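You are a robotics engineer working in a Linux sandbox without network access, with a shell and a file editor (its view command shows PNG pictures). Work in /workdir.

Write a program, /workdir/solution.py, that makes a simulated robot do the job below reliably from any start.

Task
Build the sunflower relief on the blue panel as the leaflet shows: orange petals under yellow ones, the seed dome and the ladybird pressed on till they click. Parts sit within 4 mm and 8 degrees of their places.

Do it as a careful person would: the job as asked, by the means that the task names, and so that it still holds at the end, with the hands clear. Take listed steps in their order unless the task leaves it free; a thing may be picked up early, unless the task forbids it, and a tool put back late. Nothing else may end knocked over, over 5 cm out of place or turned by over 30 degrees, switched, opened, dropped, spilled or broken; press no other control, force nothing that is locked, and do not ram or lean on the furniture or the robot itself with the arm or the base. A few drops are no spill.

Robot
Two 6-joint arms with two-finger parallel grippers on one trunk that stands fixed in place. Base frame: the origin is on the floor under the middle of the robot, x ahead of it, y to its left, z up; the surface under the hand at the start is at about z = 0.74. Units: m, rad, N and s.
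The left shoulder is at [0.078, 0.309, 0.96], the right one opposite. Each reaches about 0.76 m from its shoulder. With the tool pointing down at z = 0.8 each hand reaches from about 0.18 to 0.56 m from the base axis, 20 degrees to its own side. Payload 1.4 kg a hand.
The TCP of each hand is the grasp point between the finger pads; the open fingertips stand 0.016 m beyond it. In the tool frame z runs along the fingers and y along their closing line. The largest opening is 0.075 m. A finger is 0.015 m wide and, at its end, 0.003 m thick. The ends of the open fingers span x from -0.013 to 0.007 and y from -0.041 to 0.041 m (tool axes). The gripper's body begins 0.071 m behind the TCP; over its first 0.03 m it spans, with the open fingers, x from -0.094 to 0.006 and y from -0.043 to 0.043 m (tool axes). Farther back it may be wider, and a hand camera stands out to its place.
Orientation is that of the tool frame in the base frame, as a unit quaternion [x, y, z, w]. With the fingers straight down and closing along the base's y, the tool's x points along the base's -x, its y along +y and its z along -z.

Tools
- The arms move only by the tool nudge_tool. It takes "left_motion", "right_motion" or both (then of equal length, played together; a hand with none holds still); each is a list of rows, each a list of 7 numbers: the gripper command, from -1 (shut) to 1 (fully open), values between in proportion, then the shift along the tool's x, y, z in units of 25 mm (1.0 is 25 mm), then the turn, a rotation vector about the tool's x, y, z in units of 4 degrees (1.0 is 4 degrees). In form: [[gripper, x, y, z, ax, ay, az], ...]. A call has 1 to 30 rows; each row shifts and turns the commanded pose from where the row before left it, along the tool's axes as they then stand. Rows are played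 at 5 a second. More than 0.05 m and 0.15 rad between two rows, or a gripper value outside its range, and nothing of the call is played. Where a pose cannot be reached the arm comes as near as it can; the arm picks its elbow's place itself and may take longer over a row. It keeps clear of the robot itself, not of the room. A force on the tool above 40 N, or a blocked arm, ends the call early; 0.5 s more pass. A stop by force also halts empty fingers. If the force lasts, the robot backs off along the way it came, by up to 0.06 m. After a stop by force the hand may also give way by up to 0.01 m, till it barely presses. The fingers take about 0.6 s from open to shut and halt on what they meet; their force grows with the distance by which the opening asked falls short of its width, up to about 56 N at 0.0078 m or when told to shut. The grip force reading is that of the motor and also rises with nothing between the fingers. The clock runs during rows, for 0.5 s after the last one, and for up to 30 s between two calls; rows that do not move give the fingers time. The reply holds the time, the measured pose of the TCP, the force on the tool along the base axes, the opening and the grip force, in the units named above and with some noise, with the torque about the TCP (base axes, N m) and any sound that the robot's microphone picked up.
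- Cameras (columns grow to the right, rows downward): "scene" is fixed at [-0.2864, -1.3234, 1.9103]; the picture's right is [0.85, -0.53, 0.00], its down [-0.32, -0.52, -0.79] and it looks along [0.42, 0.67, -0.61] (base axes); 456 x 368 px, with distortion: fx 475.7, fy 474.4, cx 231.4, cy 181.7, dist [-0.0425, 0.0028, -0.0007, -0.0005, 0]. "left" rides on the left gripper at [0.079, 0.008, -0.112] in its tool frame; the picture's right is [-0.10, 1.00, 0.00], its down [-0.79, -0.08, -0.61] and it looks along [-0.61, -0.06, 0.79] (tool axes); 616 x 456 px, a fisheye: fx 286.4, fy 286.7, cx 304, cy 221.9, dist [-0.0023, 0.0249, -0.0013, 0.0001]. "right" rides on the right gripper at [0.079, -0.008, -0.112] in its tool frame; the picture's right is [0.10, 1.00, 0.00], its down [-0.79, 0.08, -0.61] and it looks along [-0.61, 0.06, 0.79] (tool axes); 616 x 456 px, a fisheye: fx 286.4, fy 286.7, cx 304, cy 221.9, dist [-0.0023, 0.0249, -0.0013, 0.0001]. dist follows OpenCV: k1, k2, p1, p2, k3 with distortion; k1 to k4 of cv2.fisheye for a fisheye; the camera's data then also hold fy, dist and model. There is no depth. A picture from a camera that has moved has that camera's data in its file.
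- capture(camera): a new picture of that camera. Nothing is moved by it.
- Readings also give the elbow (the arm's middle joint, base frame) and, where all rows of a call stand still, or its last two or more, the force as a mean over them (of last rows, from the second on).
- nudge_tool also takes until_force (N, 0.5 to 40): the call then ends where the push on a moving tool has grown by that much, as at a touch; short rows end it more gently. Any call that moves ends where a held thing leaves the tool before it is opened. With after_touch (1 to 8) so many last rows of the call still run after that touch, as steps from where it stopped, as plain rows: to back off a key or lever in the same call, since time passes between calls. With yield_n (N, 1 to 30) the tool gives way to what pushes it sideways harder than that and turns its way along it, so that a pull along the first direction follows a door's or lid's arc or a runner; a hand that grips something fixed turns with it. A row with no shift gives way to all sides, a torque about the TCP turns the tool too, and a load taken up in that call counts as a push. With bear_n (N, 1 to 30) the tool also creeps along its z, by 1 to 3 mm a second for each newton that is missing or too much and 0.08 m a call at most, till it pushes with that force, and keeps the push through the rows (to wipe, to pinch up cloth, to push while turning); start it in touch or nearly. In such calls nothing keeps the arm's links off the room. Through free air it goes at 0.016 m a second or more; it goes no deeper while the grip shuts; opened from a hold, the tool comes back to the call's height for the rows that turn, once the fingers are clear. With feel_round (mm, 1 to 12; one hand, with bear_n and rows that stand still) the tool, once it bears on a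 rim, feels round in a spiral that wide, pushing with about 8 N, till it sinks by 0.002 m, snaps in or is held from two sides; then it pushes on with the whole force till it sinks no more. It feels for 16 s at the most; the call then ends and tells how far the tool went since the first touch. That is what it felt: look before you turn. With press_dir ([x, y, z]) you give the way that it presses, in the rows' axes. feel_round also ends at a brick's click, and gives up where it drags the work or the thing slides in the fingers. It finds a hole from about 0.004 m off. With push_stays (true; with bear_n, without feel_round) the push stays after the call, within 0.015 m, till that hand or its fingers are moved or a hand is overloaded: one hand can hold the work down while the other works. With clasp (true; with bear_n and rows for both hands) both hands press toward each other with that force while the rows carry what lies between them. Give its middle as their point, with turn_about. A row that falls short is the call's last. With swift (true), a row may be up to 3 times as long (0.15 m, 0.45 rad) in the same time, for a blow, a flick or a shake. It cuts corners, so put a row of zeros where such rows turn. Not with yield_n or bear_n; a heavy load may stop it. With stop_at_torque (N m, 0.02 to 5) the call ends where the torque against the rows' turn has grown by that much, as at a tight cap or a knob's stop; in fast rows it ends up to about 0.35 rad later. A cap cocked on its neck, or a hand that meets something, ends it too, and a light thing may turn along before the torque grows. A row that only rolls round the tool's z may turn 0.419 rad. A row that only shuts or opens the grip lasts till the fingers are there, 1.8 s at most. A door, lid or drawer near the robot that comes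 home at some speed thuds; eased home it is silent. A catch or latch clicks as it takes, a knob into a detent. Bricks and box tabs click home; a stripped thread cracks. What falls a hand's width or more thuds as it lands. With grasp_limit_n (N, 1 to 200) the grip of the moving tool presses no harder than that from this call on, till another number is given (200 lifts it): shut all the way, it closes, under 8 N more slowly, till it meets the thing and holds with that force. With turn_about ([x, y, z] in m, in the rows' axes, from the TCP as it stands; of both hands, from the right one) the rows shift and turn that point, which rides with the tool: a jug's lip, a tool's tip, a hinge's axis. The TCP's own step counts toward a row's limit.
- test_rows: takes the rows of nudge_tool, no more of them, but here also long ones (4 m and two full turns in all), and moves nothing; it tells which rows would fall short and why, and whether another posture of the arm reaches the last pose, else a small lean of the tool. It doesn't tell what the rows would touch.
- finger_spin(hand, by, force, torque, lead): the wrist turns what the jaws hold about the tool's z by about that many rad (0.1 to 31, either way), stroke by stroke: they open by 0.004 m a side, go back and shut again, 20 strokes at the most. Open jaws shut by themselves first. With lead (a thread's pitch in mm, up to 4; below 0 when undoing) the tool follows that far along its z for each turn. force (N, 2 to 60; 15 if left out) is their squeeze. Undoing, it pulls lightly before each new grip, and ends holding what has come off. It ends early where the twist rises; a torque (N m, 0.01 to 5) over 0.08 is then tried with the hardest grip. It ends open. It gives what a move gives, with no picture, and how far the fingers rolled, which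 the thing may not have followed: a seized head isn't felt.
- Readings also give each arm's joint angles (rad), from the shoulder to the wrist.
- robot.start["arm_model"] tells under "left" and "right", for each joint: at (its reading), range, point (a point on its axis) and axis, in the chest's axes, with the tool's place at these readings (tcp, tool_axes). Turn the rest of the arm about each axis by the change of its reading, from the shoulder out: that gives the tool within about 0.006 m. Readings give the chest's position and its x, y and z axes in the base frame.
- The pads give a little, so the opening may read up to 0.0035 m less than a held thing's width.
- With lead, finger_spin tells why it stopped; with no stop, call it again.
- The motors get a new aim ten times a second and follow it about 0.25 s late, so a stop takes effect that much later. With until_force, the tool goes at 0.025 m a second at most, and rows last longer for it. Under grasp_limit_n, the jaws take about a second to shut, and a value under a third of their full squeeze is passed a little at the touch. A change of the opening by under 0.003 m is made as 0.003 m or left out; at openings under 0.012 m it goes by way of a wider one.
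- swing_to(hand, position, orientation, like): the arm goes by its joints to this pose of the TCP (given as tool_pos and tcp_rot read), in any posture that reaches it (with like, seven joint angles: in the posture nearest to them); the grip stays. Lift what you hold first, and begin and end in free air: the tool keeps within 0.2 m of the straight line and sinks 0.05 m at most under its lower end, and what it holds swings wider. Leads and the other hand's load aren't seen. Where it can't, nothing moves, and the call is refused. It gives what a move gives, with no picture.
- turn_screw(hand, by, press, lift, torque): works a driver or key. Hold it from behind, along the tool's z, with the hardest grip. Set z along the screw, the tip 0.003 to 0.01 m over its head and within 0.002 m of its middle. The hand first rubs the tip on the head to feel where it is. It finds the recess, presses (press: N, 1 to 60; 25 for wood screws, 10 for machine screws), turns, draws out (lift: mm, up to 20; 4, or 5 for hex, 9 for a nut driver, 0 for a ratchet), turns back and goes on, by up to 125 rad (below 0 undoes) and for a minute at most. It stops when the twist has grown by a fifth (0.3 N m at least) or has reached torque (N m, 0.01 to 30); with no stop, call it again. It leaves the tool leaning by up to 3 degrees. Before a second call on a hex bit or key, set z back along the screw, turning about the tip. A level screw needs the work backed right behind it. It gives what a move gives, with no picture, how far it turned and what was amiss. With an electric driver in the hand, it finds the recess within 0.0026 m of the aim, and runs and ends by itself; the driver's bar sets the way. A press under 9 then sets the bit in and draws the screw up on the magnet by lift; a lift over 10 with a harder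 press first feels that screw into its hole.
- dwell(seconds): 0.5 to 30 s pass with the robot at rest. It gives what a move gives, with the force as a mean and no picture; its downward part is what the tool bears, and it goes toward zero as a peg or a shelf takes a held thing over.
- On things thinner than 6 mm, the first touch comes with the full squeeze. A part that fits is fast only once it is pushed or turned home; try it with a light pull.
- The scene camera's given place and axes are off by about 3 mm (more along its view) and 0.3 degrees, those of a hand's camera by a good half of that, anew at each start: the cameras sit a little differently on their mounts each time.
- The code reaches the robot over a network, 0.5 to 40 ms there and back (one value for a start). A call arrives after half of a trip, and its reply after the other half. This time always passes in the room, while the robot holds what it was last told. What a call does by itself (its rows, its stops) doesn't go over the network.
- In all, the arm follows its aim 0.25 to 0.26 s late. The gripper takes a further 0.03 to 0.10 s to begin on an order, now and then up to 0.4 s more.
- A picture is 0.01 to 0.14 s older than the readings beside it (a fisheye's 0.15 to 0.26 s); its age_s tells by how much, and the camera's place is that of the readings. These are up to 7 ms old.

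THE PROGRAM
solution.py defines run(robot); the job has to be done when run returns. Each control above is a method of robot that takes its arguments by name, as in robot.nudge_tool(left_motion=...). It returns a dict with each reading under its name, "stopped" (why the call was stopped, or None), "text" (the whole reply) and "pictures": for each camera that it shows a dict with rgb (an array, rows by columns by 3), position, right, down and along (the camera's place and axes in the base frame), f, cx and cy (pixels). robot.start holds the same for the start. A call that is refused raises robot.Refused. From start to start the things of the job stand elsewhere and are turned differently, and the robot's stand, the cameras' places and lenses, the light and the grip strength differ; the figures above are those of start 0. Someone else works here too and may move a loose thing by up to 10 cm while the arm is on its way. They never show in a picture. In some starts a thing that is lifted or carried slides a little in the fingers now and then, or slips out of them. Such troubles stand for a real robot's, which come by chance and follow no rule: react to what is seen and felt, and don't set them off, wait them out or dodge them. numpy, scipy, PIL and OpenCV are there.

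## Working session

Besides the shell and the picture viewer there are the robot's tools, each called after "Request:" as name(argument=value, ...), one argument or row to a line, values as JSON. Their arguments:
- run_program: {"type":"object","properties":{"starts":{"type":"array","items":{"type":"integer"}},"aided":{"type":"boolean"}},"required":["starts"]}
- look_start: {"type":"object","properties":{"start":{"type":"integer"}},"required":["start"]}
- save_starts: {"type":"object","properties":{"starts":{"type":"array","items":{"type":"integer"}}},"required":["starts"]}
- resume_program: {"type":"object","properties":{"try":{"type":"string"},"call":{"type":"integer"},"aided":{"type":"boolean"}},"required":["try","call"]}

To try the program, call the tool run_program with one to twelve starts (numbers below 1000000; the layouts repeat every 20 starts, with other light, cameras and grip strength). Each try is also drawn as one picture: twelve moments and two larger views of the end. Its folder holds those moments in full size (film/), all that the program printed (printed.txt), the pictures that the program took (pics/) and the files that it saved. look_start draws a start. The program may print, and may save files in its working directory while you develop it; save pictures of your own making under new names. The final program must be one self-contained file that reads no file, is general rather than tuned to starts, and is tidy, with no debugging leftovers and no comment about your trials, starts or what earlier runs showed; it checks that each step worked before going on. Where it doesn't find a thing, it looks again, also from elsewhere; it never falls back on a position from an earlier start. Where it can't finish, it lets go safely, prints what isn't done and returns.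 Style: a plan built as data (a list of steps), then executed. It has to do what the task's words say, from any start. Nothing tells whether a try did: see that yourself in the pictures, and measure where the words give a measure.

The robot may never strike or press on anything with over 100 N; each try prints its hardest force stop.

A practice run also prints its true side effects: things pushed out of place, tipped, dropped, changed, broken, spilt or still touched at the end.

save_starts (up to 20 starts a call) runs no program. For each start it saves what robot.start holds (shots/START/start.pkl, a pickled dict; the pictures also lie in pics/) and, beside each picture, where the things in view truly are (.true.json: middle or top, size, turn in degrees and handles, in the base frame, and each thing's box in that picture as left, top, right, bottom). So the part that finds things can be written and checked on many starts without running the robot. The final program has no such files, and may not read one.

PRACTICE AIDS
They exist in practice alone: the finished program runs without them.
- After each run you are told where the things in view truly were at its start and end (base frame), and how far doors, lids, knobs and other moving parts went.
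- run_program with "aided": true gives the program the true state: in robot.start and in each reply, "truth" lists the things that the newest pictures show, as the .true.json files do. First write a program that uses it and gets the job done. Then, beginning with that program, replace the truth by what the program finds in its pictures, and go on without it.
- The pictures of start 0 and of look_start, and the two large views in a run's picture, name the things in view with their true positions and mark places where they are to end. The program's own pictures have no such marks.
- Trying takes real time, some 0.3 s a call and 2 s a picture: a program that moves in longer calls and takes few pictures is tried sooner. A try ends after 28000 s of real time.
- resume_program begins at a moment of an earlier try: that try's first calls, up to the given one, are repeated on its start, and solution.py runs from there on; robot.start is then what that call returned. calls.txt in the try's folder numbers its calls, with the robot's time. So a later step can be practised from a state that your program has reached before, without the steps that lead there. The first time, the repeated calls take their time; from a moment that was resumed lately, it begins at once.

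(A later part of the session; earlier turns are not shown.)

```bash
cd /workdir && ls && wc -l src/* && cat src/a_geom.py src/b_models.py
```

```text
build.py
dev
exp
kin.py
mont.py
pics
runs
shots
solution.py
src
src_old
start0
tab.py
up.py
v
   87 src/a_geom.py
  259 src/b_models.py
  281 src/c_vision.py
  175 src/d_arm.py
  312 src/e_world.py
  200 src/f_plan.py
  396 src/g_build.py
 1710 total
"""Builds the sunflower relief with two arms, guided by the hand cameras.

Lengths are in mm, poses are 4x4 matrices in the base frame. Every thing has a model made of convex
solids; its pose is found by laying the model's outline on the edges in a picture.
"""
from collections import Counter, namedtuple
from functools import lru_cache
from itertools import product

import cv2
import numpy as np
from scipy.optimize import linprog
from scipy.spatial import ConvexHull
from scipy.spatial.transform import Rotation

DEG = np.pi / 180


# ---------------------------------------------------------------- geometry

def frame(rot=np.eye(3), pos=(0, 0, 0)):
    pose = np.eye(4)
    pose[:3, :3], pose[:3, 3] = rot, pos
    return pose


def turn(vector):
    return cv2.Rodrigues(np.array(vector, float))[0]


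def inv(pose):
    return frame(pose[:3, :3].T, -pose[:3, :3].T @ pose[:3, 3])


def apply(pose, points):
    return np.asarray(points) @ pose[:3, :3].T + pose[:3, 3]


def flat(x=0.0, y=0.0, z=0.0, yaw=0.0):
    """A level pose; yaw in degrees."""
    return frame(turn([0, 0, yaw * DEG]), [x, y, z])


def twist(six):
    return frame(turn(six[3:]), six[:3])


def untwist(pose):
    return np.r_[pose[:3, 3], Rotation.from_matrix(pose[:3, :3]).as_rotvec()]


def adjoint(pose):
    """Carries a twist from the pose's own frame into the frame that it is given in."""
    rot = pose[:3, :3]
    return np.block([[rot, np.cross(pose[:3, 3], rot.T).T], [np.zeros((3, 3)), rot]])


def yaw_of(pose):
    return np.arctan2(pose[1, 0] - pose[0, 1], pose[0, 0] + pose[1, 1]) / DEG


def tilt_of(pose):
    return np.arccos(np.clip(pose[2, 2], -1, 1)) / DEG


def raised(pose, height):
    return flat(z=height) @ pose


def levelled(pose, height):
    return flat(pose[0, 3], pose[1, 3], height, yaw_of(pose))


def apart(a, b):
    """Distance between two poses as seen from above."""
    return np.linalg.norm(a[:2, 3] - b[:2, 3])


def unit(vector):
    return vector / (np.linalg.norm(vector, axis=-1, keepdims=True) + 1e-12)


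def spread(x, y, z, about_x, about_y, about_z):
    """Standard deviations of a pose along and about its own axes, from mm and degrees."""
    return np.array([x, y, z, about_x * DEG, about_y * DEG, about_z * DEG])


# ---------------------------------------------------------------- models

COLOURS = np.array([(70, 66, 60), (130, 180, 215), (185, 145, 80), (225, 115, 30), (235, 190, 25),
                    (72, 140, 30), (135, 82, 28), (48, 26, 18), (200, 25, 20), (20, 21, 23)], float)
GREY, BLUE, WOOD, ORANGE, YELLOW, GREEN, TAN, BROWN, RED, BLACK = range(10)


class Solid:
    """A convex body of one colour. One that isn't traced only hides what lies behind it."""

    def __init__(self, points, colour, traced=True):
        hull = ConvexHull(points)
        self.points, self.colour, self.traced = hull.points[hull.vertices], colour, traced
        self.planes = np.unique(hull.equations.round(4), axis=0)

    def hit(self, eye, rays):
        """The distance at which each ray enters."""
        slope = rays @ self.planes[:, :3].T + 1e-12
        distance = -(self.planes[:, :3] @ eye + self.planes[:, 3]) / slope
        enter, leave = np.where(slope < 0, distance, 0).max(1), np.where(slope > 0, distance, np.inf).min(1)
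        return np.where(enter < leave, enter, np.inf)

    def rim(self, eye):
        """The corners that make up the silhouette, in order."""
        to = unit(self.points - eye)
        axis = unit(to.max(0) + to.min(0))
        first = unit(np.cross(axis, [0.3, 0.9, 0.1]))
        picture = 1e3 * to @ np.c_[first, np.cross(axis, first)] / np.maximum(to @ axis, 1e-3)[:, None]
        return self.points[cv2.convexHull(picture.astype(np.float32), returnPoints=False)[:, 0]]


class Model:
    def __init__(self, solids, lines=()):
        self.solids, self.lines = solids, lines
        self.centres = np.array([(solid.points.min(0) + solid.points.max(0)) / 2 for solid in solids])
        self.radii = np.array([np.linalg.norm(np.ptp(solid.points, axis=0)) / 2 for solid in solids])

    def outline(self, eye, step):
        """Points on the silhouettes and printed lines, a step (rad) apart, their directions and which are printed."""
        loops = [(solid.rim(eye), False) for solid in self.solids if solid.traced]
        points, ways, printed = [], [], []
        for loop, is_printed in loops + [(line, True) for line in self.lines]:
            sides = np.roll(loop, -1, 0) - loop
            angles = np.linalg.norm(unit(loop + sides - eye) - unit(loop - eye), axis=1) + 1e-9
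            ends = np.cumsum(angles)
            marks = np.arange(step / 2, ends[-1], step * (2 if is_printed or ends[-1] > 2 else 1))
            i = np.searchsorted(ends, marks)
            points.append(loop[i] + (1 - (ends[i] - marks) / angles[i])[:, None] * sides[i])
            ways.append(unit(sides[i]))
            printed.append(np.full(len(i), is_printed))
        return np.vstack(points), np.vstack(ways), np.concatenate(printed)


def level(xy, z):
    return np.c_[xy, np.full(len(xy), z)]


def stack(*layers):
    return np.vstack([level(xy, z) for xy, z in layers])


def rect(length, width):
    return np.array([[1, 1], [-1, 1], [-1, -1], [1, -1]]) * [length / 2, width / 2]


def circle(diameter, corners=20):
    angles = np.arange(corners) * 2 * np.pi / corners
    return np.c_[np.cos(angles), np.sin(angles)] * diameter / 2


def mirrored(half):
    half = np.array(half, float)
    return np.vstack([half * [1, -1], half[half[:, 1] > 0][::-1]])


def lathe(*layers):
    return stack(*[(circle(diameter), z) for diameter, z in layers])


def tab(height):
    return stack((rect(10, 3), 0), (rect(10, 3), height - 1), (rect(9.4, 1.6), height))


def pin(diameter, height, chamfer):
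    return lathe((diameter, 0), (diameter, height - 1.85), (diameter - 2 * chamfer, height))


# The panel's frame: the middle of its face, x toward the flower.
TABLE_Z, PANEL_Z = 740.0, 752.0
FLOWER = flat(50.2, 0)
PETAL_TAB = flat(23, 0)
LEAF_TABS = (flat(-124.04, 25.72, 0, 80.06), flat(-111.45, -25.37, 0, -75.83))
STEM_PINS = (flat(-132.5, 2.17), flat(-33.36, -2.1))
LADYBIRD_PIN = flat(-47.9, -75.06)
PRINTED_PETAL = ((13.04, 4.18), (39.6, 13.36), (52, 15.4), (64, 14.55), (76.07, 10.56), (86.64, 5.28), (93.83, 0))
PRINTED_LEAF = ((-11.94, 5.13), (-5.87, 13.26), (5.08, 19.68), (19.07, 21.13), (32.9, 17.7), (47.2, 10.53), (62, 0))


def panel_model():
    face = rect(310, 220)
    rib = stack((rect(34, 5.9), 0), (rect(34, 5.9), 9.1)) + [45, 0, 0]
    wood = [apply(FLOWER, pin(10.1, 34.5, 1.2)), apply(LADYBIRD_PIN, pin(6.1, 6.85, 0.55))]
    wood += [apply(at, tab(8)) for at in LEAF_TABS] + [apply(at, pin(4.1, 7.2, 0.5)) for at in STEM_PINS]
    lines = [apply(at, level(mirrored(PRINTED_LEAF), 0)) for at in LEAF_TABS]
    for angle in range(0, 360, 60):
        upper, lower = FLOWER @ flat(yaw=angle), FLOWER @ flat(yaw=angle + 30)
        wood += [apply(upper, rib), apply(upper @ PETAL_TAB, tab(17)), apply(lower @ PETAL_TAB, tab(8))]
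        lines.append(apply(lower, level(mirrored(PRINTED_PETAL), 0)))
    t = np.linspace(0, 1, 17)
    middle = np.c_[-149.28 + 132.39 * t, 2.93 * np.sin(2 * np.pi * t)]
    lines.append(level(np.vstack([middle - [0, 6.37], middle[::-1] + [0, 6.37]]), 0))
    slab = [Solid(stack((face, 0), (face, -0.05)), BLUE),
            Solid(stack((face, -0.05), (face, TABLE_Z - PANEL_Z)), WOOD, traced=False)]
    return Model(slab + [Solid(points, WOOD) for points in wood], lines)


def plate(half, bevel):
    """A flat part from half of its outline, with its upper and lower edges broken."""
    rim = mirrored(half)
    before, after = (unit(d)[:, ::-1] * [-1, 1] for d in (rim - np.roll(rim, 1, 0), np.roll(rim, -1, 0) - rim))
    inner = rim + bevel * (before + after) / (1 + (before * after).sum(1))[:, None]
    return stack((inner, 0), (rim, 1), (rim, 7.6), (inner, 8.35))


def stem_pieces():
    t = np.linspace(0, 1, 13)
    middle = np.c_[131.8 * (t - 0.5), 2.93 * np.sin(2 * np.pi * t)]
    quad = lambda a, b, side: np.array([a - [0, side], b - [0, side], b + [0, side], a + [0, side]])
    return [stack((quad(a, b, 6.45), 0), (quad(a, b, 6.45), 7.1), (quad(a, b, 5.7), 8.45))
            for a, b in zip(middle, middle[1:])]


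def finger_pieces(width):
    """Both fingers in the tool's frame, at this opening."""
    tip, knee, heel, root = (level([(6.5, inner), (back, inner), (back, outer), (6.5, outer)], z)
                             for z, back, inner, outer in ((16, -6, 0, 2.76), (-10.5, -30.5, 0.6, 7.47),
                                                           (-48.4, -57.4, 3.7, 23.2), (-70, -75, 3.7, 23.4)))
    return [(np.vstack(layers) + [0, width / 2, 0]) * [1, side, 1]
            for side in (1, -1) for layers in ((tip, knee), (knee, heel, root))]


@lru_cache(None)
def hand_model(width):
    body = stack((rect(102, 134) - [43, 0], -67), (rect(102, 134) - [43, 0], -170))
    return Model([Solid(points, BLACK) for points in finger_pieces(width)] + [Solid(body, BLACK, traced=False)])


def surface(corners, spacing):
    """Points about so far apart all over the convex body with these corners."""
    hull, found = ConvexHull(corners), []
    for triangle in hull.points[hull.simplices]:
        n = int(2 * np.ptp(triangle, axis=0).max() / spacing) + 1
        i, j = np.nonzero(np.tri(n + 1)[::-1])
        found.append(np.c_[i, j, n - i - j] @ triangle / n)
    points = np.vstack([hull.points, *found])
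    return points[np.unique((points / spacing).round(), axis=0, return_index=True)[1]]


BALL = lathe((0.8, -0.92), (1.7, -0.5), (2, 0), (1.7, 0.5), (0.8, 0.92))
HAND_BULK = np.vstack([surface(stack((rect(112, 94), -66), (rect(112, 94), -101)) - [44, 0, 0], 10),
                       surface(stack((rect(120, 110), -101), (rect(120, 110), -125)) - [44, 0, 0], 14),
                       surface(lathe((90, -125), (90, -240)) - [44, 0, 0], 18), surface(34 * BALL + [86, 0, -121], 10)])


@lru_cache(None)
def hand_points(opening):
    """The hand's surface with a margin, in the tool's frame."""
    fingers = [surface(piece + [0, 0, TIP_EXTRA], spacing) for piece, spacing in zip(finger_pieces(opening + 3), (3, 8) * 2)]
    return np.vstack([*fingers, HAND_BULK])


def fingertip_at(rot, point, band):
    """The tool's pose in which the fingers' lowest band (so many mm high) is centred over the point and down to it."""
    face = surface(finger_pieces(0)[0] + [0, 0, TIP_EXTRA], 1.0)
    face = np.vstack([face, face * [1, -1, 1]]) @ rot.T
    lowest = face[:, 2].min()
    return frame(rot, point - np.r_[face[face[:, 2] < lowest + band, :2].mean(0), lowest])


class Kind:
    """A kind of thing.

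    count: how many the kit has. model: it lies on its base at z = 0. hues, saturation, values: its range of colour.
    symmetry: the turn (degrees) that leaves it the same, 0 if it is round.
    grips: for each way to hold it, the place along x, the width and the turn. sockets: where it takes a tab or a pin.
    """

    def __init__(self, name, count, model, hues, saturation, symmetry, grips=(), sockets=((0, 0),), values=(0.6, 99)):
        self.name, self.count, self.model, self.symmetry = name, count, model, symmetry
        self.hues, self.saturation, self.values, self.sockets = hues, saturation, values, level(sockets, 0)
        self.slot = sockets[0][0] if len(sockets) == 1 else 0
        corners = np.vstack([solid.points for solid in model.solids])
        self.radius, self.height = np.linalg.norm(corners[:, :2], axis=1).max(), corners[:, 2].max()
        self.points = np.vstack([surface(solid.points, max(5, self.radius / 10)) for solid in model.solids])
        cells = np.argwhere(self.footprint(0, int(self.radius), 2.0))[:, ::-1]
        self.underside = level(2.0 * (cells - int(self.radius)), 0)
        self.turns = [flat(yaw=yaw) for yaw in range(0, 360, symmetry or 30)]
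        self.grips = [(flat(x, yaw=yaw + way) @ tilted, width) for x, width, yaw in grips
                      for way in ((0, 180) if symmetry == 360 else (0,)) for tilted in TILTED]

    def like(self, pose, other):
        """The pose, turned by the kind's symmetry to lie most like the other."""
        yaw = yaw_of(inv(pose) @ other)
        return pose @ flat(yaw=self.symmetry * round(yaw / self.symmetry) if self.symmetry else yaw)

    def footprint(self, yaw, size, grid):
        """The thing from above, on a square of so many cells from its middle to its edge."""
        mask = np.zeros((2 * size + 1, 2 * size + 1), np.uint8)
        for solid in self.model.solids:
            paint(mask, apply(flat(yaw=yaw), solid.points)[:, :2] / grid + size, 1)
        return mask


def paint(image, cells, value):
    cv2.fillConvexPoly(image, cv2.convexHull((cells * 16).round().astype(np.int32)), float(value), shift=4)


def coloured(colour, *pieces):
    return Model([Solid(points, colour) for points in pieces])


def ladybird_pattern():
    """Points on the ladybird's shell, the ways they face, and which of them are black."""
    scales, heights = np.array(LADYBIRD_LAYERS + ((0, 15.3),)).T
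    rings = np.arange(0.6, 4.9, 0.2)
    layers = zip(np.interp(rings, range(len(scales)), scales), np.interp(rings, range(len(scales)), heights))
    points = stack(*[(circle(scale, 72), z) for scale, z in layers]) * LADYBIRD_SIZE + LADYBIRD_MIDDLE
    spots = np.array([(-6.3, 5.4, 12.2), (5.2, 5.7, 12.3), (-1.3, 10, 9)])
    on_spot = np.linalg.norm(np.c_[points[:, 0], abs(points[:, 1]), points[:, 2]][:, None] - spots, axis=2).min(1) < 1.6
    return points, unit(points - [0, 0, 4]), on_spot | (abs(points[:, 1]) < 0.35) | (points[:, 0] > 10.5)


DOWN = np.diag([-1.0, 1.0, -1.0])
TIP_EXTRA = 1.8  # the fingers touch this much beyond their visible ends
TILTED = [fingertip_at(turn([0, -tilt * DEG, 0]) @ DOWN, np.zeros(3), 5) for tilt in (0, -10, -20, -30, 10, 20, 30, 40)]

PETAL_SHAPE = plate(((-40, 4.24), (-27, 8.74), (-14, 13.18), (-7, 14.69), (0, 15.41), (7, 15), (14, 13.55),
                     (21, 11.12), (28, 8.01), (35, 4.11), (40.06, 0)), 0.75)
LEAF_SHAPE = plate(((-36.5, 4.56), (-34, 8.68), (-30, 13.21), (-25, 16.95), (-19, 19.54), (-12, 20.7), (-5, 20.85),
                    (2, 19.53), (10, 16.81), (20, 11.78), (29, 5.94), (36.67, 0)), 1.0)
RING_SHAPE = stack((circle(57.7, 32), 0), (circle(58, 32), 7.1), (circle(56.1, 32), 8.4))
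DOME_SHAPE = lathe((33.9, 0), (34.4, 8.4), (31, 12), (24.1, 14.4), (12, 16.5))
LADYBIRD_LAYERS = ((0.95, 0), (1, 6.9), (0.9, 10.55), (0.7, 12.7), (0.35, 14.9))
LADYBIRD_SIZE, LADYBIRD_MIDDLE = (24.5, 21.5, 1), (-0.45, 0, 0)
LADYBIRD_HEAD = lathe((0.9, 0), (1, 3.2), (0.9, 6.4), (0.65, 8.6), (0.3, 9.8)) * [8.9, 12.5, 1] + [9.8, 0, 0]
LADYBIRD_MODEL = Model([Solid(lathe(*LADYBIRD_LAYERS) * LADYBIRD_SIZE + LADYBIRD_MIDDLE, RED), Solid(LADYBIRD_HEAD, BLACK)])
LADYBIRD_PATTERN = ladybird_pattern()

PANEL = Kind('panel', 1, panel_model(), (180, 240), 0.15, 360)
STEM = Kind('stem', 1, coloured(GREEN, *stem_pieces()), (65, 125), 0.2, 180, [(0, 12.8, -7.9)], ((-49.6, 2.1), (49.6, -2.1)))
LEAF = Kind('leaf', 2, coloured(GREEN, LEAF_SHAPE), (60, 125), 0.25, 360, [(-8, 41.7, 0)], ((-24.56, 0),))
ORANGE_PETAL = Kind('orange petal', 6, coloured(ORANGE, PETAL_SHAPE), (8, 36), 0.4, 360, [(2.5, 30.8, 0)], ((-30, 0),))
YELLOW_PETAL = Kind('yellow petal', 6, coloured(YELLOW, PETAL_SHAPE), (38, 64), 0.4, 360, [(1.5, 30.8, 0)], ((-30, 0),))
RING = Kind('seed ring', 1, coloured(TAN, RING_SHAPE), (12, 52), 0.4, 0, [(0, 58, 0)])
DOME = Kind('seed dome', 1, coloured(BROWN, DOME_SHAPE), (-25, 40), 0.27, 0, [(0, 34.3, 0)], values=(0, 1.15))
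LADYBIRD = Kind('ladybird', 1, LADYBIRD_MODEL, (-20, 14), 0.5, 360, [(-0.5, 21.4, 0), (0.8, 27, 90)])
SLAB = Model(PANEL.model.solids[:2])
PARTS = (STEM, LEAF, ORANGE_PETAL, YELLOW_PETAL, RING, DOME, LADYBIRD)
```

```bash
cd /workdir && cat src/c_vision.py
```

```text
# ---------------------------------------------------------------- vision

def sample(image, uv, how=cv2.INTER_LINEAR):
    return cv2.remap(image, uv.astype(np.float32), None, how, borderMode=cv2.BORDER_CONSTANT)


def square(side):
    return np.ones((side, side), np.uint8)


def opened(mask, side):
    """What is left of the mask without its narrow bits."""
    return cv2.morphologyEx(mask.astype(np.uint8), cv2.MORPH_OPEN, square(side))


def tint(rgb):
    """Colour shares and, weakly, brightness: a shadow changes this little."""
    total = np.maximum(rgb, 0).sum(-1, keepdims=True) + 12
    return np.concatenate([(rgb + 4) / total, 0.09 * np.log(total)], -1)


TINTS = tint(COLOURS)
FAINT = np.eye(len(COLOURS), dtype=bool)  # pairs of colours between which no edge can be relied on
FAINT[[BROWN, BROWN, TAN], [BLACK, TAN, ORANGE]] = True
FAINT |= FAINT.T
SWELL = 0.5  # px by which light and blur may widen or narrow all that a picture shows

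# A fitted pose, its information matrix, and the share and the number of outline points that bear it out.
# Where next to nothing of the outline can be seen, the guess stands: full support, but no count.
Fit = namedtuple('Fit', 'pose info support count')


class View:
    """A picture of a hand camera and the camera's pose."""

    def __init__(self, picture, gain=1.0):
        self.rgb = (picture['rgb'] * gain).astype(np.float32)
        self.focal = np.array([picture['f'], picture['fy']])
        self.centre = np.array([picture['cx'], picture['cy']])
        self.dist = picture['dist']
        axes = Rotation.from_matrix(np.c_[picture['right'], picture['down'], picture['along']])
        self.cam = frame(axes.as_matrix(), np.array(picture['position']) * 1e3)
        rows, cols = np.indices(self.rgb.shape[:2])
        self.free = (np.hypot(cols - self.centre[0], rows - self.centre[1]) < 1.1 * self.focal[0]).astype(np.float32)
        self.free[:3] = self.free[-3:] = self.free[:, :3] = self.free[:, -3:] = 0

    def bend(self, angle):
        return np.polyval([*self.dist[3::-1], 1], angle * angle)

    def project(self, points):
        p = apply(inv(self.cam), points)
        radius = np.hypot(p[..., 0], p[..., 1]) + 1e-9
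        angle = np.minimum(np.arctan2(radius, p[..., 2]), 1.8)
        return p[..., :2] * (angle * self.bend(angle) / radius)[..., None] * self.focal + self.centre

    def rays(self, uv):
        xy = (uv - self.centre) / self.focal
        angle = radius = np.linalg.norm(xy, axis=-1) + 1e-9
        for _ in range(4):
            angle = radius / self.bend(np.minimum(angle, 1.8))
        local = np.concatenate([xy * (np.sin(angle) / radius)[..., None], np.cos(angle)[..., None]], -1)
        return local @ self.cam[:3, :3].T

    def cast(self, scene, rays):
        """Distance and colour of what each ray meets first; the table where it meets nothing."""
        depth, colour = np.full(len(rays), np.inf), np.full(len(rays), GREY)
        for model, pose in scene:
            eye, local = apply(inv(pose), self.cam[:3, 3]), rays @ pose[:3, :3]
            to = model.centres - eye
            passing = (to ** 2).sum(1) - (local @ to.T) ** 2 < model.radii ** 2
            for i in np.flatnonzero(passing.any(0)):
                solid, near = model.solids[i], np.flatnonzero(passing[:, i])
                distance = solid.hit(eye, local[near])
                colour[near[distance < depth[near]]] = solid.colour
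                depth[near] = np.minimum(depth[near], distance)
        return depth, colour

    def colour_edges(self, uv, normal, before, after, reach):
        """Offsets along the normals to where one colour gives way to another, and which were found."""
        steps = np.arange(-reach - 3.5, reach + 3.51, 0.5)
        at = uv[:, None] + steps[:, None] * normal[:, None]
        rgb, free = sample(self.rgb, at, cv2.INTER_CUBIC), sample(self.free, at, cv2.INTER_NEAREST)
        change = TINTS[before] - TINTS[after]
        share = np.einsum('ntc,nc->nt', tint(rgb) - TINTS[after][:, None], change / (change ** 2).sum(1)[:, None])
        share = share.clip(-0.25, 1.25)
        score = (share[:, 3:-11] + share[:, 5:-9] - share[:, 9:-5] - share[:, 11:-3]) / 2
        score *= free[:, 3:-11] * free[:, 11:-3]
        rows, best = np.arange(len(uv)), (score * (1 - 0.3 * (steps[7:-7] / reach) ** 2)).argmax(1)
        window = rgb[rows[:, None], best[:, None] + np.arange(15)]
        first, second = window[:, 1:4].mean(1), window[:, 11:14].mean(1)
        scatter = 50 ** 2 * np.eye(3) + sum(0.16 * side[:, :, None] * side[:, None] for side in (first, second))
        profile = (window @ np.linalg.solve(scatter, (first - second)[..., None]))[..., 0]
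        slope = profile[:, :-2] - profile[:, 2:]
        place, sharp = peak(slope[:, :-2] + 2 * slope[:, 1:-1] + slope[:, 2:])
        found = sharp & (score[rows, best] > 0.3) & (np.linalg.norm(first - second, axis=1) > 8)
        return steps[best] + 0.5 * (place + 2), found

    def dark_lines(self, uv, normal, reach):
        """Offsets along the normals to a thin printed line, and which were found."""
        steps = np.arange(-reach - 2.5, reach + 2.51, 0.5)
        at = uv[:, None] + steps[:, None] * normal[:, None]
        tangent = (normal[:, ::-1] * [-1, 1])[:, None]
        light = sum(sample(self.rgb, at + s * tangent, cv2.INTER_CUBIC)[..., 1:].sum(-1) for s in (-1, 0, 1))
        light = np.log(light.clip(0) + 20)
        light = (light[:, :-2] + 2 * light[:, 1:-1] + light[:, 2:]) / 4
        dip = np.minimum(light[:, :-8], light[:, 8:]) - light[:, 4:-4]
        place, sharp = peak(((light[:, :-8] + light[:, 8:]) / 2 - light[:, 4:-4]) * (dip > -0.02))
        clear = sample(self.free, at, cv2.INTER_NEAREST).min(1) > 0
        return steps[5] + 0.5 * place, sharp & clear & (dip[np.arange(len(uv)), place.round().astype(int)] > 0.02)

    def edges(self, model, pose, others, reach):
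        """Points of the visible outline, their normals, how far off the picture has them, if at all, and which are rims."""
        points, ways, printed = model.outline(apply(inv(pose), self.cam[:3, 3]), 2.5 / self.focal[0])
        placed = apply(pose, points)
        uv = self.project(placed)
        normal = unit(self.project(apply(pose, points + 0.05 * ways)) - uv)[:, ::-1] * [1, -1]
        probes = uv[:, None] + np.array([-2.5, -0.3, 0.3, 2.5])[:, None] * normal[:, None]
        depth, colour = self.cast([(model, pose), *others], self.rays(probes).reshape(-1, 3))
        depth, colour = depth.reshape(-1, 4), colour.reshape(-1, 4)
        distance = np.linalg.norm(placed - self.cam[:3, 3], axis=1)
        seen = (depth[:, 1:3].min(1) > distance - 8) & (depth[:, 1:3].max(1) > distance - 1)
        seen &= (colour[:, 0] == colour[:, 1]) & (colour[:, 2] == colour[:, 3])
        seen &= sample(self.free, probes, cv2.INTER_NEAREST).min(1) > 0
        seen &= np.where(printed, (colour == BLUE).all(1), ~FAINT[colour[:, 1], colour[:, 2]])
        offset, found = np.zeros(len(uv)), np.zeros(len(uv), bool)
        lines, steps = seen & printed, seen & ~printed
        if lines.any():
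            offset[lines], found[lines] = self.dark_lines(uv[lines], normal[lines], reach)
        if steps.any():
            offset[steps], found[steps] = self.colour_edges(uv[steps], normal[steps], *colour[steps, 1:3].T, reach)
        return points[seen], normal[seen], offset[seen], found[seen], steps[seen]

    def fit(self, model, guess, others, sigma, reaches):
        """The pose near the guess (sigma: how near) at which the model's outline lies on the picture's edges."""
        pose, prior = guess, np.diag(np.r_[sigma, SWELL] ** -2.0)
        for reach in reaches:
            points, normal, offset, found, rim = self.edges(model, pose, others, reach)
            if found.sum() < max(8, 0.3 * len(found)):
                return Fit(guess, 0 * prior[:6, :6], float(len(found) < 16), 0)
            points, normal, offset = points[found], normal[found], offset[found]
            uv = self.project(apply(pose, points))
            shift = np.stack([((self.project(apply(pose, points + 0.01 * axis)) - uv) * normal).sum(1) / 0.01
                              for axis in np.eye(3)], 1)
            slope, rest = np.c_[shift, np.cross(points, shift), rim[found]], offset
            for scale in (reach / 2, reach / 4, max(0.3, reach / 8)):
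                weight = 1 / (scale ** 2 + rest ** 2) / 3
                info = slope.T @ (slope * weight[:, None])
                step = np.linalg.solve(info + prior, slope.T @ (weight * offset) - prior @ np.r_[untwist(inv(guess) @ pose), 0])
                rest = offset - slope @ step
            pose = pose @ twist(step[:6])
        good = int((abs(rest) < 1.0).sum())
        return Fit(pose, (info - np.outer(info[6], info[6]) / (info + prior)[6, 6])[:6, :6], good / len(found), good)

    def colours_at(self, points, scene):
        """The picture's colours at these points, and whether nothing of the scene stands before them."""
        uv, to = self.project(points), points - self.cam[:3, 3]
        distance = np.linalg.norm(to, axis=-1)
        depth = self.cast(scene, unit(to).reshape(-1, 3))[0].reshape(distance.shape)
        return sample(self.rgb, uv), (sample(self.free, uv, cv2.INTER_NEAREST) > 0) & (depth > distance - 3)

    def slot_depth(self, kind, pose, others):
        """How much darker the part is where its slot belongs than beside it; a middling value if it is hidden."""
        x, y = np.meshgrid(np.linspace(-3, 3, 5), np.linspace(-3.5, 3.5, 15))
        rgb, clear = self.colours_at(apply(pose, np.stack([x + kind.slot, y, 0 * x + 8.3], -1)), others)
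        light = np.log(rgb.sum(-1).mean(1) + 10)
        dips = np.minimum(light[:-8], light[8:]) - light[4:-4]
        return dips.max() if clear.all() else 0.1

    def ladybird_likeness(self, pose, others):
        """How well the spots, the seam and the head match at this pose, from -1 to 1."""
        points, normals, black = LADYBIRD_PATTERN
        facing = (unit(apply(inv(pose), self.cam[:3, 3]) - points) * normals).sum(1) > 0.35
        rgb, shown = self.colours_at(apply(pose, points[facing])[None], others)
        if not shown.any():
            return 0.0
        light, black = rgb[shown][:, 0], black[facing][shown[0]]
        dark = 1 - np.minimum(light / (np.percentile(light, 40) + 1), 1)
        return unit(dark - dark.mean()) @ unit(black - black.mean())

    def table_colour(self):
        """The colour of the bare table, which is the darker share of what lies in front of the robot."""
        x, y = np.meshgrid(np.arange(300, 700, 6.0), np.arange(-550, 350, 6.0))
        points = np.stack([x, y, 0 * x + TABLE_Z], -1)
        rgb, clear = self.colours_at(points, [self.hand])
        rgb = rgb[clear & (unit(points - self.cam[:3, 3])[..., 2] < -0.5)]
        return np.median(rgb[np.argsort(rgb.sum(1))[len(rgb) // 10:len(rgb) // 2]], 0)

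    def clutter_votes(self, known):
        """For each pixel: 1 where it shows something unknown, -2 where a bare top or a known thing, else 0."""
        rows, cols = self.free.shape
        uv = np.stack(np.meshgrid(np.arange(1.5, cols, 4), np.arange(1.5, rows, 4)), -1)

        def covered(scene):
            mask = (self.cast(scene, self.rays(uv).reshape(-1, 3))[0] < np.inf).reshape(uv.shape[:2])
            return cv2.resize(cv2.dilate(mask.astype(np.uint8), square(5)), (cols, rows)) > 0

        hsv = cv2.cvtColor(cv2.GaussianBlur(self.rgb, (5, 5), 0) + 8, cv2.COLOR_RGB2HSV)
        shown = (self.free > 0) & ~covered([self.hand])
        bright, tinged = hsv[..., 2] > 1.7 * COLOURS[GREY].max() + 14, hsv[..., 1] > 0.28
        coloured_top = cv2.dilate(opened(tinged & ~bright & shown, 21), square(9)) > 0
        odd = opened((bright | (tinged & ~coloured_top)) & shown & ~covered(known), 3)
        return np.where(cv2.dilate(odd, square(9)) > 0, 1.0, -2.0 * shown).astype(np.float32)


class PlanView:
    """A picture laid out on a level plane, as hue, saturation and brightness against the table's."""

    def __init__(self, view, scene, height, grid):
        self.view, self.grid, self.corner = view, grid, view.cam[:2, 3] - 450
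        x, y = np.meshgrid(*(np.arange(0, 900, grid) + start for start in self.corner))
        points = np.stack([x, y, np.full(x.shape, height)], -1)
        self.rays = unit(points - view.cam[:3, 3])
        self.clear = self.inside(view.colours_at(points[::2, ::2], scene)[1]) & (self.rays[..., 2] < -0.33)
        self.rgb = cv2.GaussianBlur(sample(view.rgb, view.project(points)), (3, 3), 0)
        hsv = cv2.cvtColor(self.rgb + 2, cv2.COLOR_RGB2HSV)
        self.hue, self.saturation, self.value = hsv[..., 0], hsv[..., 1], hsv[..., 2] / COLOURS[GREY].max()

    def enlarged(self, coarse):
        return cv2.resize(coarse.astype(np.uint8), self.rays.shape[1::-1], interpolation=cv2.INTER_NEAREST)

    def inside(self, coarse):
        return cv2.erode(self.enlarged(coarse), square(3)) > 0

    def set_against(self, scene, colour):
        """Keeps this colour only where it stands out from what the scene has there."""
        rays = self.rays[::2, ::2]
        behind = self.view.cast(scene, rays.reshape(-1, 3))[1].reshape(rays.shape[:2])
        own, other = (np.linalg.norm(tint(self.rgb) - TINTS[c], axis=-1) for c in (colour, self.enlarged(behind)))
        self.saturation[other < own] = 0
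        self.clear &= self.inside(~FAINT[colour][behind])

    def coloured_like(self, kind):
        hue = (self.hue - kind.hues[0]) % 360 < kind.hues[1] - kind.hues[0]
        bright = (self.value > kind.values[0]) & (self.value < kind.values[1])
        return (hue & bright & (self.saturation > kind.saturation) & self.clear).astype(np.uint8)

    def lacks(self, kind, pose):
        """Whether the place is in plain sight and the kind's colour isn't there."""
        cells = (apply(pose, kind.points)[None, :, :2] - self.corner) / self.grid
        near = cv2.dilate(self.coloured_like(kind), square(9))
        return sample(cv2.erode(self.clear.astype(np.uint8), square(9)), cells).all() and sample(near, cells).mean() < 0.4

    def guesses(self, kind, gaps=3):
        """Level poses at which the kind's footprint covers a patch of its colour, with gaps of so many cells filled."""
        own = cv2.morphologyEx(self.coloured_like(kind), cv2.MORPH_CLOSE, square(gaps))
        size = int(kind.radius / self.grid) + 6
        votes = np.pad(np.where(own > 0, 1.0, -1.0 * self.clear), 2 * size).astype(np.float32)
        area = kind.footprint(0, size, self.grid).sum()
        yaws = np.arange(0, max(kind.symmetry, 1), min(300 / kind.radius, 30))
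        stencils = [stencil(kind, yaw, size, self.grid) for yaw in yaws]
        for x, y, w, h, cells in cv2.connectedComponentsWithStats(own)[2][1:]:
            if not 0.35 * area < cells < min(7 * area, 3 * area + 2500):
                continue
            patch = votes[y:y + h + 4 * size, x:x + w + 4 * size]
            scores = np.stack([cv2.matchTemplate(patch, weights, cv2.TM_CCORR) for weights in stencils])
            for _ in range(max(1, int(cells / area + 0.3))):
                turned, row, col = np.unravel_index(scores.argmax(), scores.shape)
                shown = abs(patch[row:, col:][:2 * size + 1, :2 * size + 1] * stencils[turned])
                if scores[turned, row, col] < max(0.3, 0.5 * shown.sum()):
                    break
                yield flat(*(self.corner + self.grid * np.array([x + col - size, y + row - size])), 0, yaws[turned])
                near = np.hypot(*(np.indices(scores.shape[1:]) - np.array([row, col])[:, None, None]))
                scores[:, near < np.sqrt(area) / 2] = 0


@lru_cache(None)
def stencil(kind, yaw, size, grid):
    """Weights that ask for the kind's colour on its footprint and for another one around it."""
    inside = kind.footprint(yaw, size, grid)
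    around = cv2.dilate(inside, square(9)) - cv2.dilate(inside, square(3))
    return (0.6 * inside / inside.sum() - 0.4 * around / around.sum()).astype(np.float32)


def peak(rows):
    """Place of each row's maximum to a fraction of a step, and whether it is a true peak."""
    index, best = np.arange(len(rows)), rows[:, 1:-1].argmax(1) + 1
    left, middle, right = (rows[index, best + d] for d in (-1, 0, 1))
    fraction = 0.5 * (left - right) / np.minimum(left - 2 * middle + right, -1e-9)
    return best + fraction.clip(-1, 1), (middle >= left) & (middle >= right)
```

```bash
cd /workdir && cat src/d_arm.py
```

```text
# ---------------------------------------------------------------- arms

# Joints, the same for both arms: heading, shoulder, elbow, wrist pitch, wrist lean and roll.
UPPER_ARM, FOREARM, FOREARM_KINK = 264.0, np.hypot(245, 60), np.arctan2(60, 245)
SHOULDER_OUT, WRIST_DROP, WRIST_TO_TCP = 20.0, 74.0, np.array([44, 0, 166.3])
LOWEST = np.array([-2.5, -1.53, 0.25, -1.53, -1.53, -2.05])
HIGHEST = np.array([2.5, 2.05, 2.8, 1.53, 1.53, 2.05])
STIFFNESS = np.array([80e3, 80e3, 80e3, 10e3, 10e3, 10e3])  # N mm per rad
FULL_OPENING = 75.0
SHELF = (158, 473, 897)  # its front, sides and top


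class Trouble(Exception):
    """Something didn't go as meant, so the builder has to look again and plan anew."""


def attitude(heading, pitch, lean, roll):
    return turn([0, 0, heading]) @ turn([0, -pitch, 0]) @ turn([lean, 0, 0]) @ DOWN @ turn([0, 0, roll])


class Arm:
    """One arm. Its methods take and give true poses: the readings, put right by its calibration."""

    def __init__(self, robot, side):
        self.robot, self.side = robot, side
        self.root = np.array([60.0, 300.0 if side == 'left' else -300.0, 960.0])
        self.errors = np.zeros(7)  # of the six joint readings and of the height
        self.gain = np.ones(3, np.float32)  # of the camera's colours
        self.clicks = 0
        self.take(robot.start)
        self.aim, self.opening = self.read, FULL_OPENING
        self.lens = self.lens_as_read = inv(self.read) @ View(robot.start['pictures'][side]).cam

    def take(self, reply):
        value = lambda name: reply[f'{self.side}_{name}']
        self.read = frame(Rotation.from_quat(value('tcp_rot')).as_matrix(), np.array(value('tool_pos')) * 1e3)
        self.width, self.angles = value('width') * 1e3, value('joint angles')
        self.force = np.array(reply.get(f'{self.side}_mean force', value('ft_force')))
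        self.clicks += any(sound in str(reply.get('heard')) for sound in ('snap', 'click'))

    def links(self, joints):
        """The places of the elbow and the wrist, and the tool's pose."""
        heading, shoulder, elbow, wrist, lean, roll = joints
        pitch = np.pi - shoulder - elbow - FOREARM_KINK - wrist
        way = lambda slope: np.array([np.sin(slope) * np.cos(heading), np.sin(slope) * np.sin(heading), np.cos(slope)])
        middle = self.root + SHOULDER_OUT * way(np.pi / 2) + UPPER_ARM * way(shoulder)
        end = middle + FOREARM * way(shoulder + elbow)
        rot = attitude(heading, pitch, lean, roll)
        return middle, end, frame(rot, end + WRIST_DROP * way(np.pi - pitch) + rot @ WRIST_TO_TCP)

    def joints(self, pose):
        """The joints that give this pose; the elbow's angle is negative where the arm is too short."""
        wrist = pose[:3, 3] - pose[:3, :3] @ WRIST_TO_TCP - self.root
        heading = np.arctan2(wrist[1], wrist[0])
        along = turn([0, 0, -heading]) @ pose[:3, 2]
        lean, pitch = np.arcsin(along[1]), np.arctan2(along[0], -along[2])
        out = np.hypot(*wrist[:2]) - WRIST_DROP * np.sin(pitch) - SHOULDER_OUT
        up = wrist[2] + WRIST_DROP * np.cos(pitch)
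        cosine = (out ** 2 + up ** 2 - UPPER_ARM ** 2 - FOREARM ** 2) / (2 * UPPER_ARM * FOREARM)
        elbow = np.arccos(max(cosine, -1)) if cosine < 1 else 1 - cosine
        shoulder = np.arctan2(out, up) - np.arctan2(FOREARM * np.sin(elbow), UPPER_ARM + FOREARM * np.cos(elbow))
        x = attitude(heading, pitch, lean, 0).T @ pose[:3, 0]
        return np.array([heading, shoulder, elbow, np.pi - pitch - shoulder - elbow - FOREARM_KINK, lean,
                         np.arctan2(x[1], x[0])])

    def posed(self, readings, nudge=0.0):
        """The tool's true pose when the joints read so."""
        errors = self.errors + nudge
        return raised(self.links(readings + errors[:6])[2], errors[6])

    def truly(self, read, nudge=0.0):
        return self.posed(self.joints(read), nudge)

    def readings(self, pose):
        """What the joints read when the tool truly has this pose."""
        return self.joints(raised(pose, -self.errors[6])) - self.errors[:6]

    def room(self, pose):
        """How far (rad) the joints stay from their limits at this pose."""
        joints = self.readings(pose)
        return min((joints - LOWEST).min(), (HIGHEST - joints).min())

    def intrusion(self, pose, points):
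        """How far these points of the tool come within the margin that the arm keeps from the robot's own shelf."""
        x, y, z = apply(self.links(self.readings(pose))[2], points).T
        return np.min([SHELF[0] - x, SHELF[1] - abs(y), SHELF[2] - z], 0).max()

    @property
    def pose(self):
        return self.truly(self.read)

    @property
    def lag(self):
        """How far the joints rest behind their aim."""
        return self.joints(self.aim) - self.joints(self.read)

    def posture(self, heading, radius, height, pitch=0.0, lean=0.0, roll=0.0):
        """The tool's pose from its place around the arm's root and its attitude in degrees."""
        place = [*(self.root[:2] + radius * np.array([np.cos(heading * DEG), np.sin(heading * DEG)])), height]
        return frame(attitude(*np.radians([heading, pitch, lean, roll])), place)

    def path(self, start, joints, stride):
        """Poses along a joint move, which is bent to change its height evenly; a short one is made straight."""
        first, end = self.joints(start), self.links(joints)[2]
        length = np.linalg.norm(end[:3, 3] - start[:3, 3])
        count = int(max(1.2 * length / stride, np.linalg.norm(joints - first) / 0.1) + 1)
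        even = slice(0 if length < 150 else 2, 3)
        for share in np.arange(1, count + 1) / count:
            pose = self.links(first + share * (joints - first))[2]
            pose[even, 3] = start[even, 3] + share * (end[even, 3] - start[even, 3])
            yield pose

    def row(self, aim):
        step, self.aim = untwist(inv(self.aim) @ aim), aim
        return [2 * self.opening / FULL_OPENING - 1, *(step[:3] / 25).tolist(), *(step[3:] / DEG / 4).tolist()]

    def call(self, control, **arguments):
        try:
            return getattr(self.robot, control)(**arguments)
        except self.robot.Refused as refusal:
            raise Trouble(f'{control} was refused: {refusal}') from None

    def play(self, rows, rest):
        """Plays the rows and lets the arm come to rest."""
        rows = rows + [self.row(self.aim)] * rest
        for first in range(0, len(rows), 30):
            reply = self.call('nudge_tool', **{f'{self.side}_motion': rows[first:first + 30]})
            self.take(reply)
            if reply['stopped'] or 'out of reach' in reply['text']:
                self.take(self.call('dwell', seconds=1.0))
                self.aim = self.read
                raise Trouble(f'the {self.side} arm stopped: {reply["stopped"] or "out of reach"}')

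    def give(self, pose, force):
        """How far the soft joints have to be aimed beyond this pose for the fingertips to exert this force (N)."""
        joints = self.readings(pose)
        tips = np.array([apply(self.posed(joints, nudge), [0, 0, 17]) for nudge in np.eye(7) * 1e-4])
        return (tips[:6] - apply(self.posed(joints), [0, 0, 17])) @ force / 1e-4 / STIFFNESS

    def move(self, *poses, stride=30.0, lag=0.0, force=(0, 0, 0), rest=2):
        """Through these poses at so many mm a row, with the joints aimed beyond them by the lag and for the force."""
        aims = (self.readings(pose) + lag + self.give(pose, force) for pose in poses)
        self.play([self.row(aim) for joints in aims for aim in self.path(self.aim, joints, stride)], rest)

    def feel_round(self):
        """Bears down lightly and feels round till the part in the hand sinks."""
        down = (self.aim[:3, :3].T @ [0, 0, -1]).tolist()
        rows = {f'{self.side}_motion': [self.row(self.aim)] * 3}
        reply = self.call('nudge_tool', **rows, bear_n=5, feel_round=4, press_dir=down)
        log('feel', str(reply['stopped'])[30:90], [v for k, v in reply.items() if 'first touch' in k])
        self.take(reply)
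        self.restate_aim()

    def set_opening(self, opening):
        self.opening = float(np.clip(opening, 0, FULL_OPENING))
        self.play([], rest=3)

    def restate_aim(self):
        """Gives the arm its present pose outright, for a stop or a press leaves its aim unknown."""
        self.aim = self.read
        self.take(self.call('swing_to', hand=self.side, position=(self.aim[:3, 3] / 1e3).tolist(), like=list(self.angles),
                            orientation=Rotation.from_matrix(self.aim[:3, :3]).as_quat().tolist()))

    def look(self):
        view = View(self.call('capture', camera=self.side)['pictures'][self.side], self.gain)
        view.arm, view.read, view.width = self, view.cam @ inv(self.lens_as_read), round(self.width * 4) / 4
        return self.register(view)

    def register(self, view):
        """Gives a view the camera's pose and the hand as the calibration now has them."""
        view.tool = self.truly(view.read)
        view.cam, view.hand = view.tool @ self.lens, (hand_model(view.width), view.tool)
        return view
```

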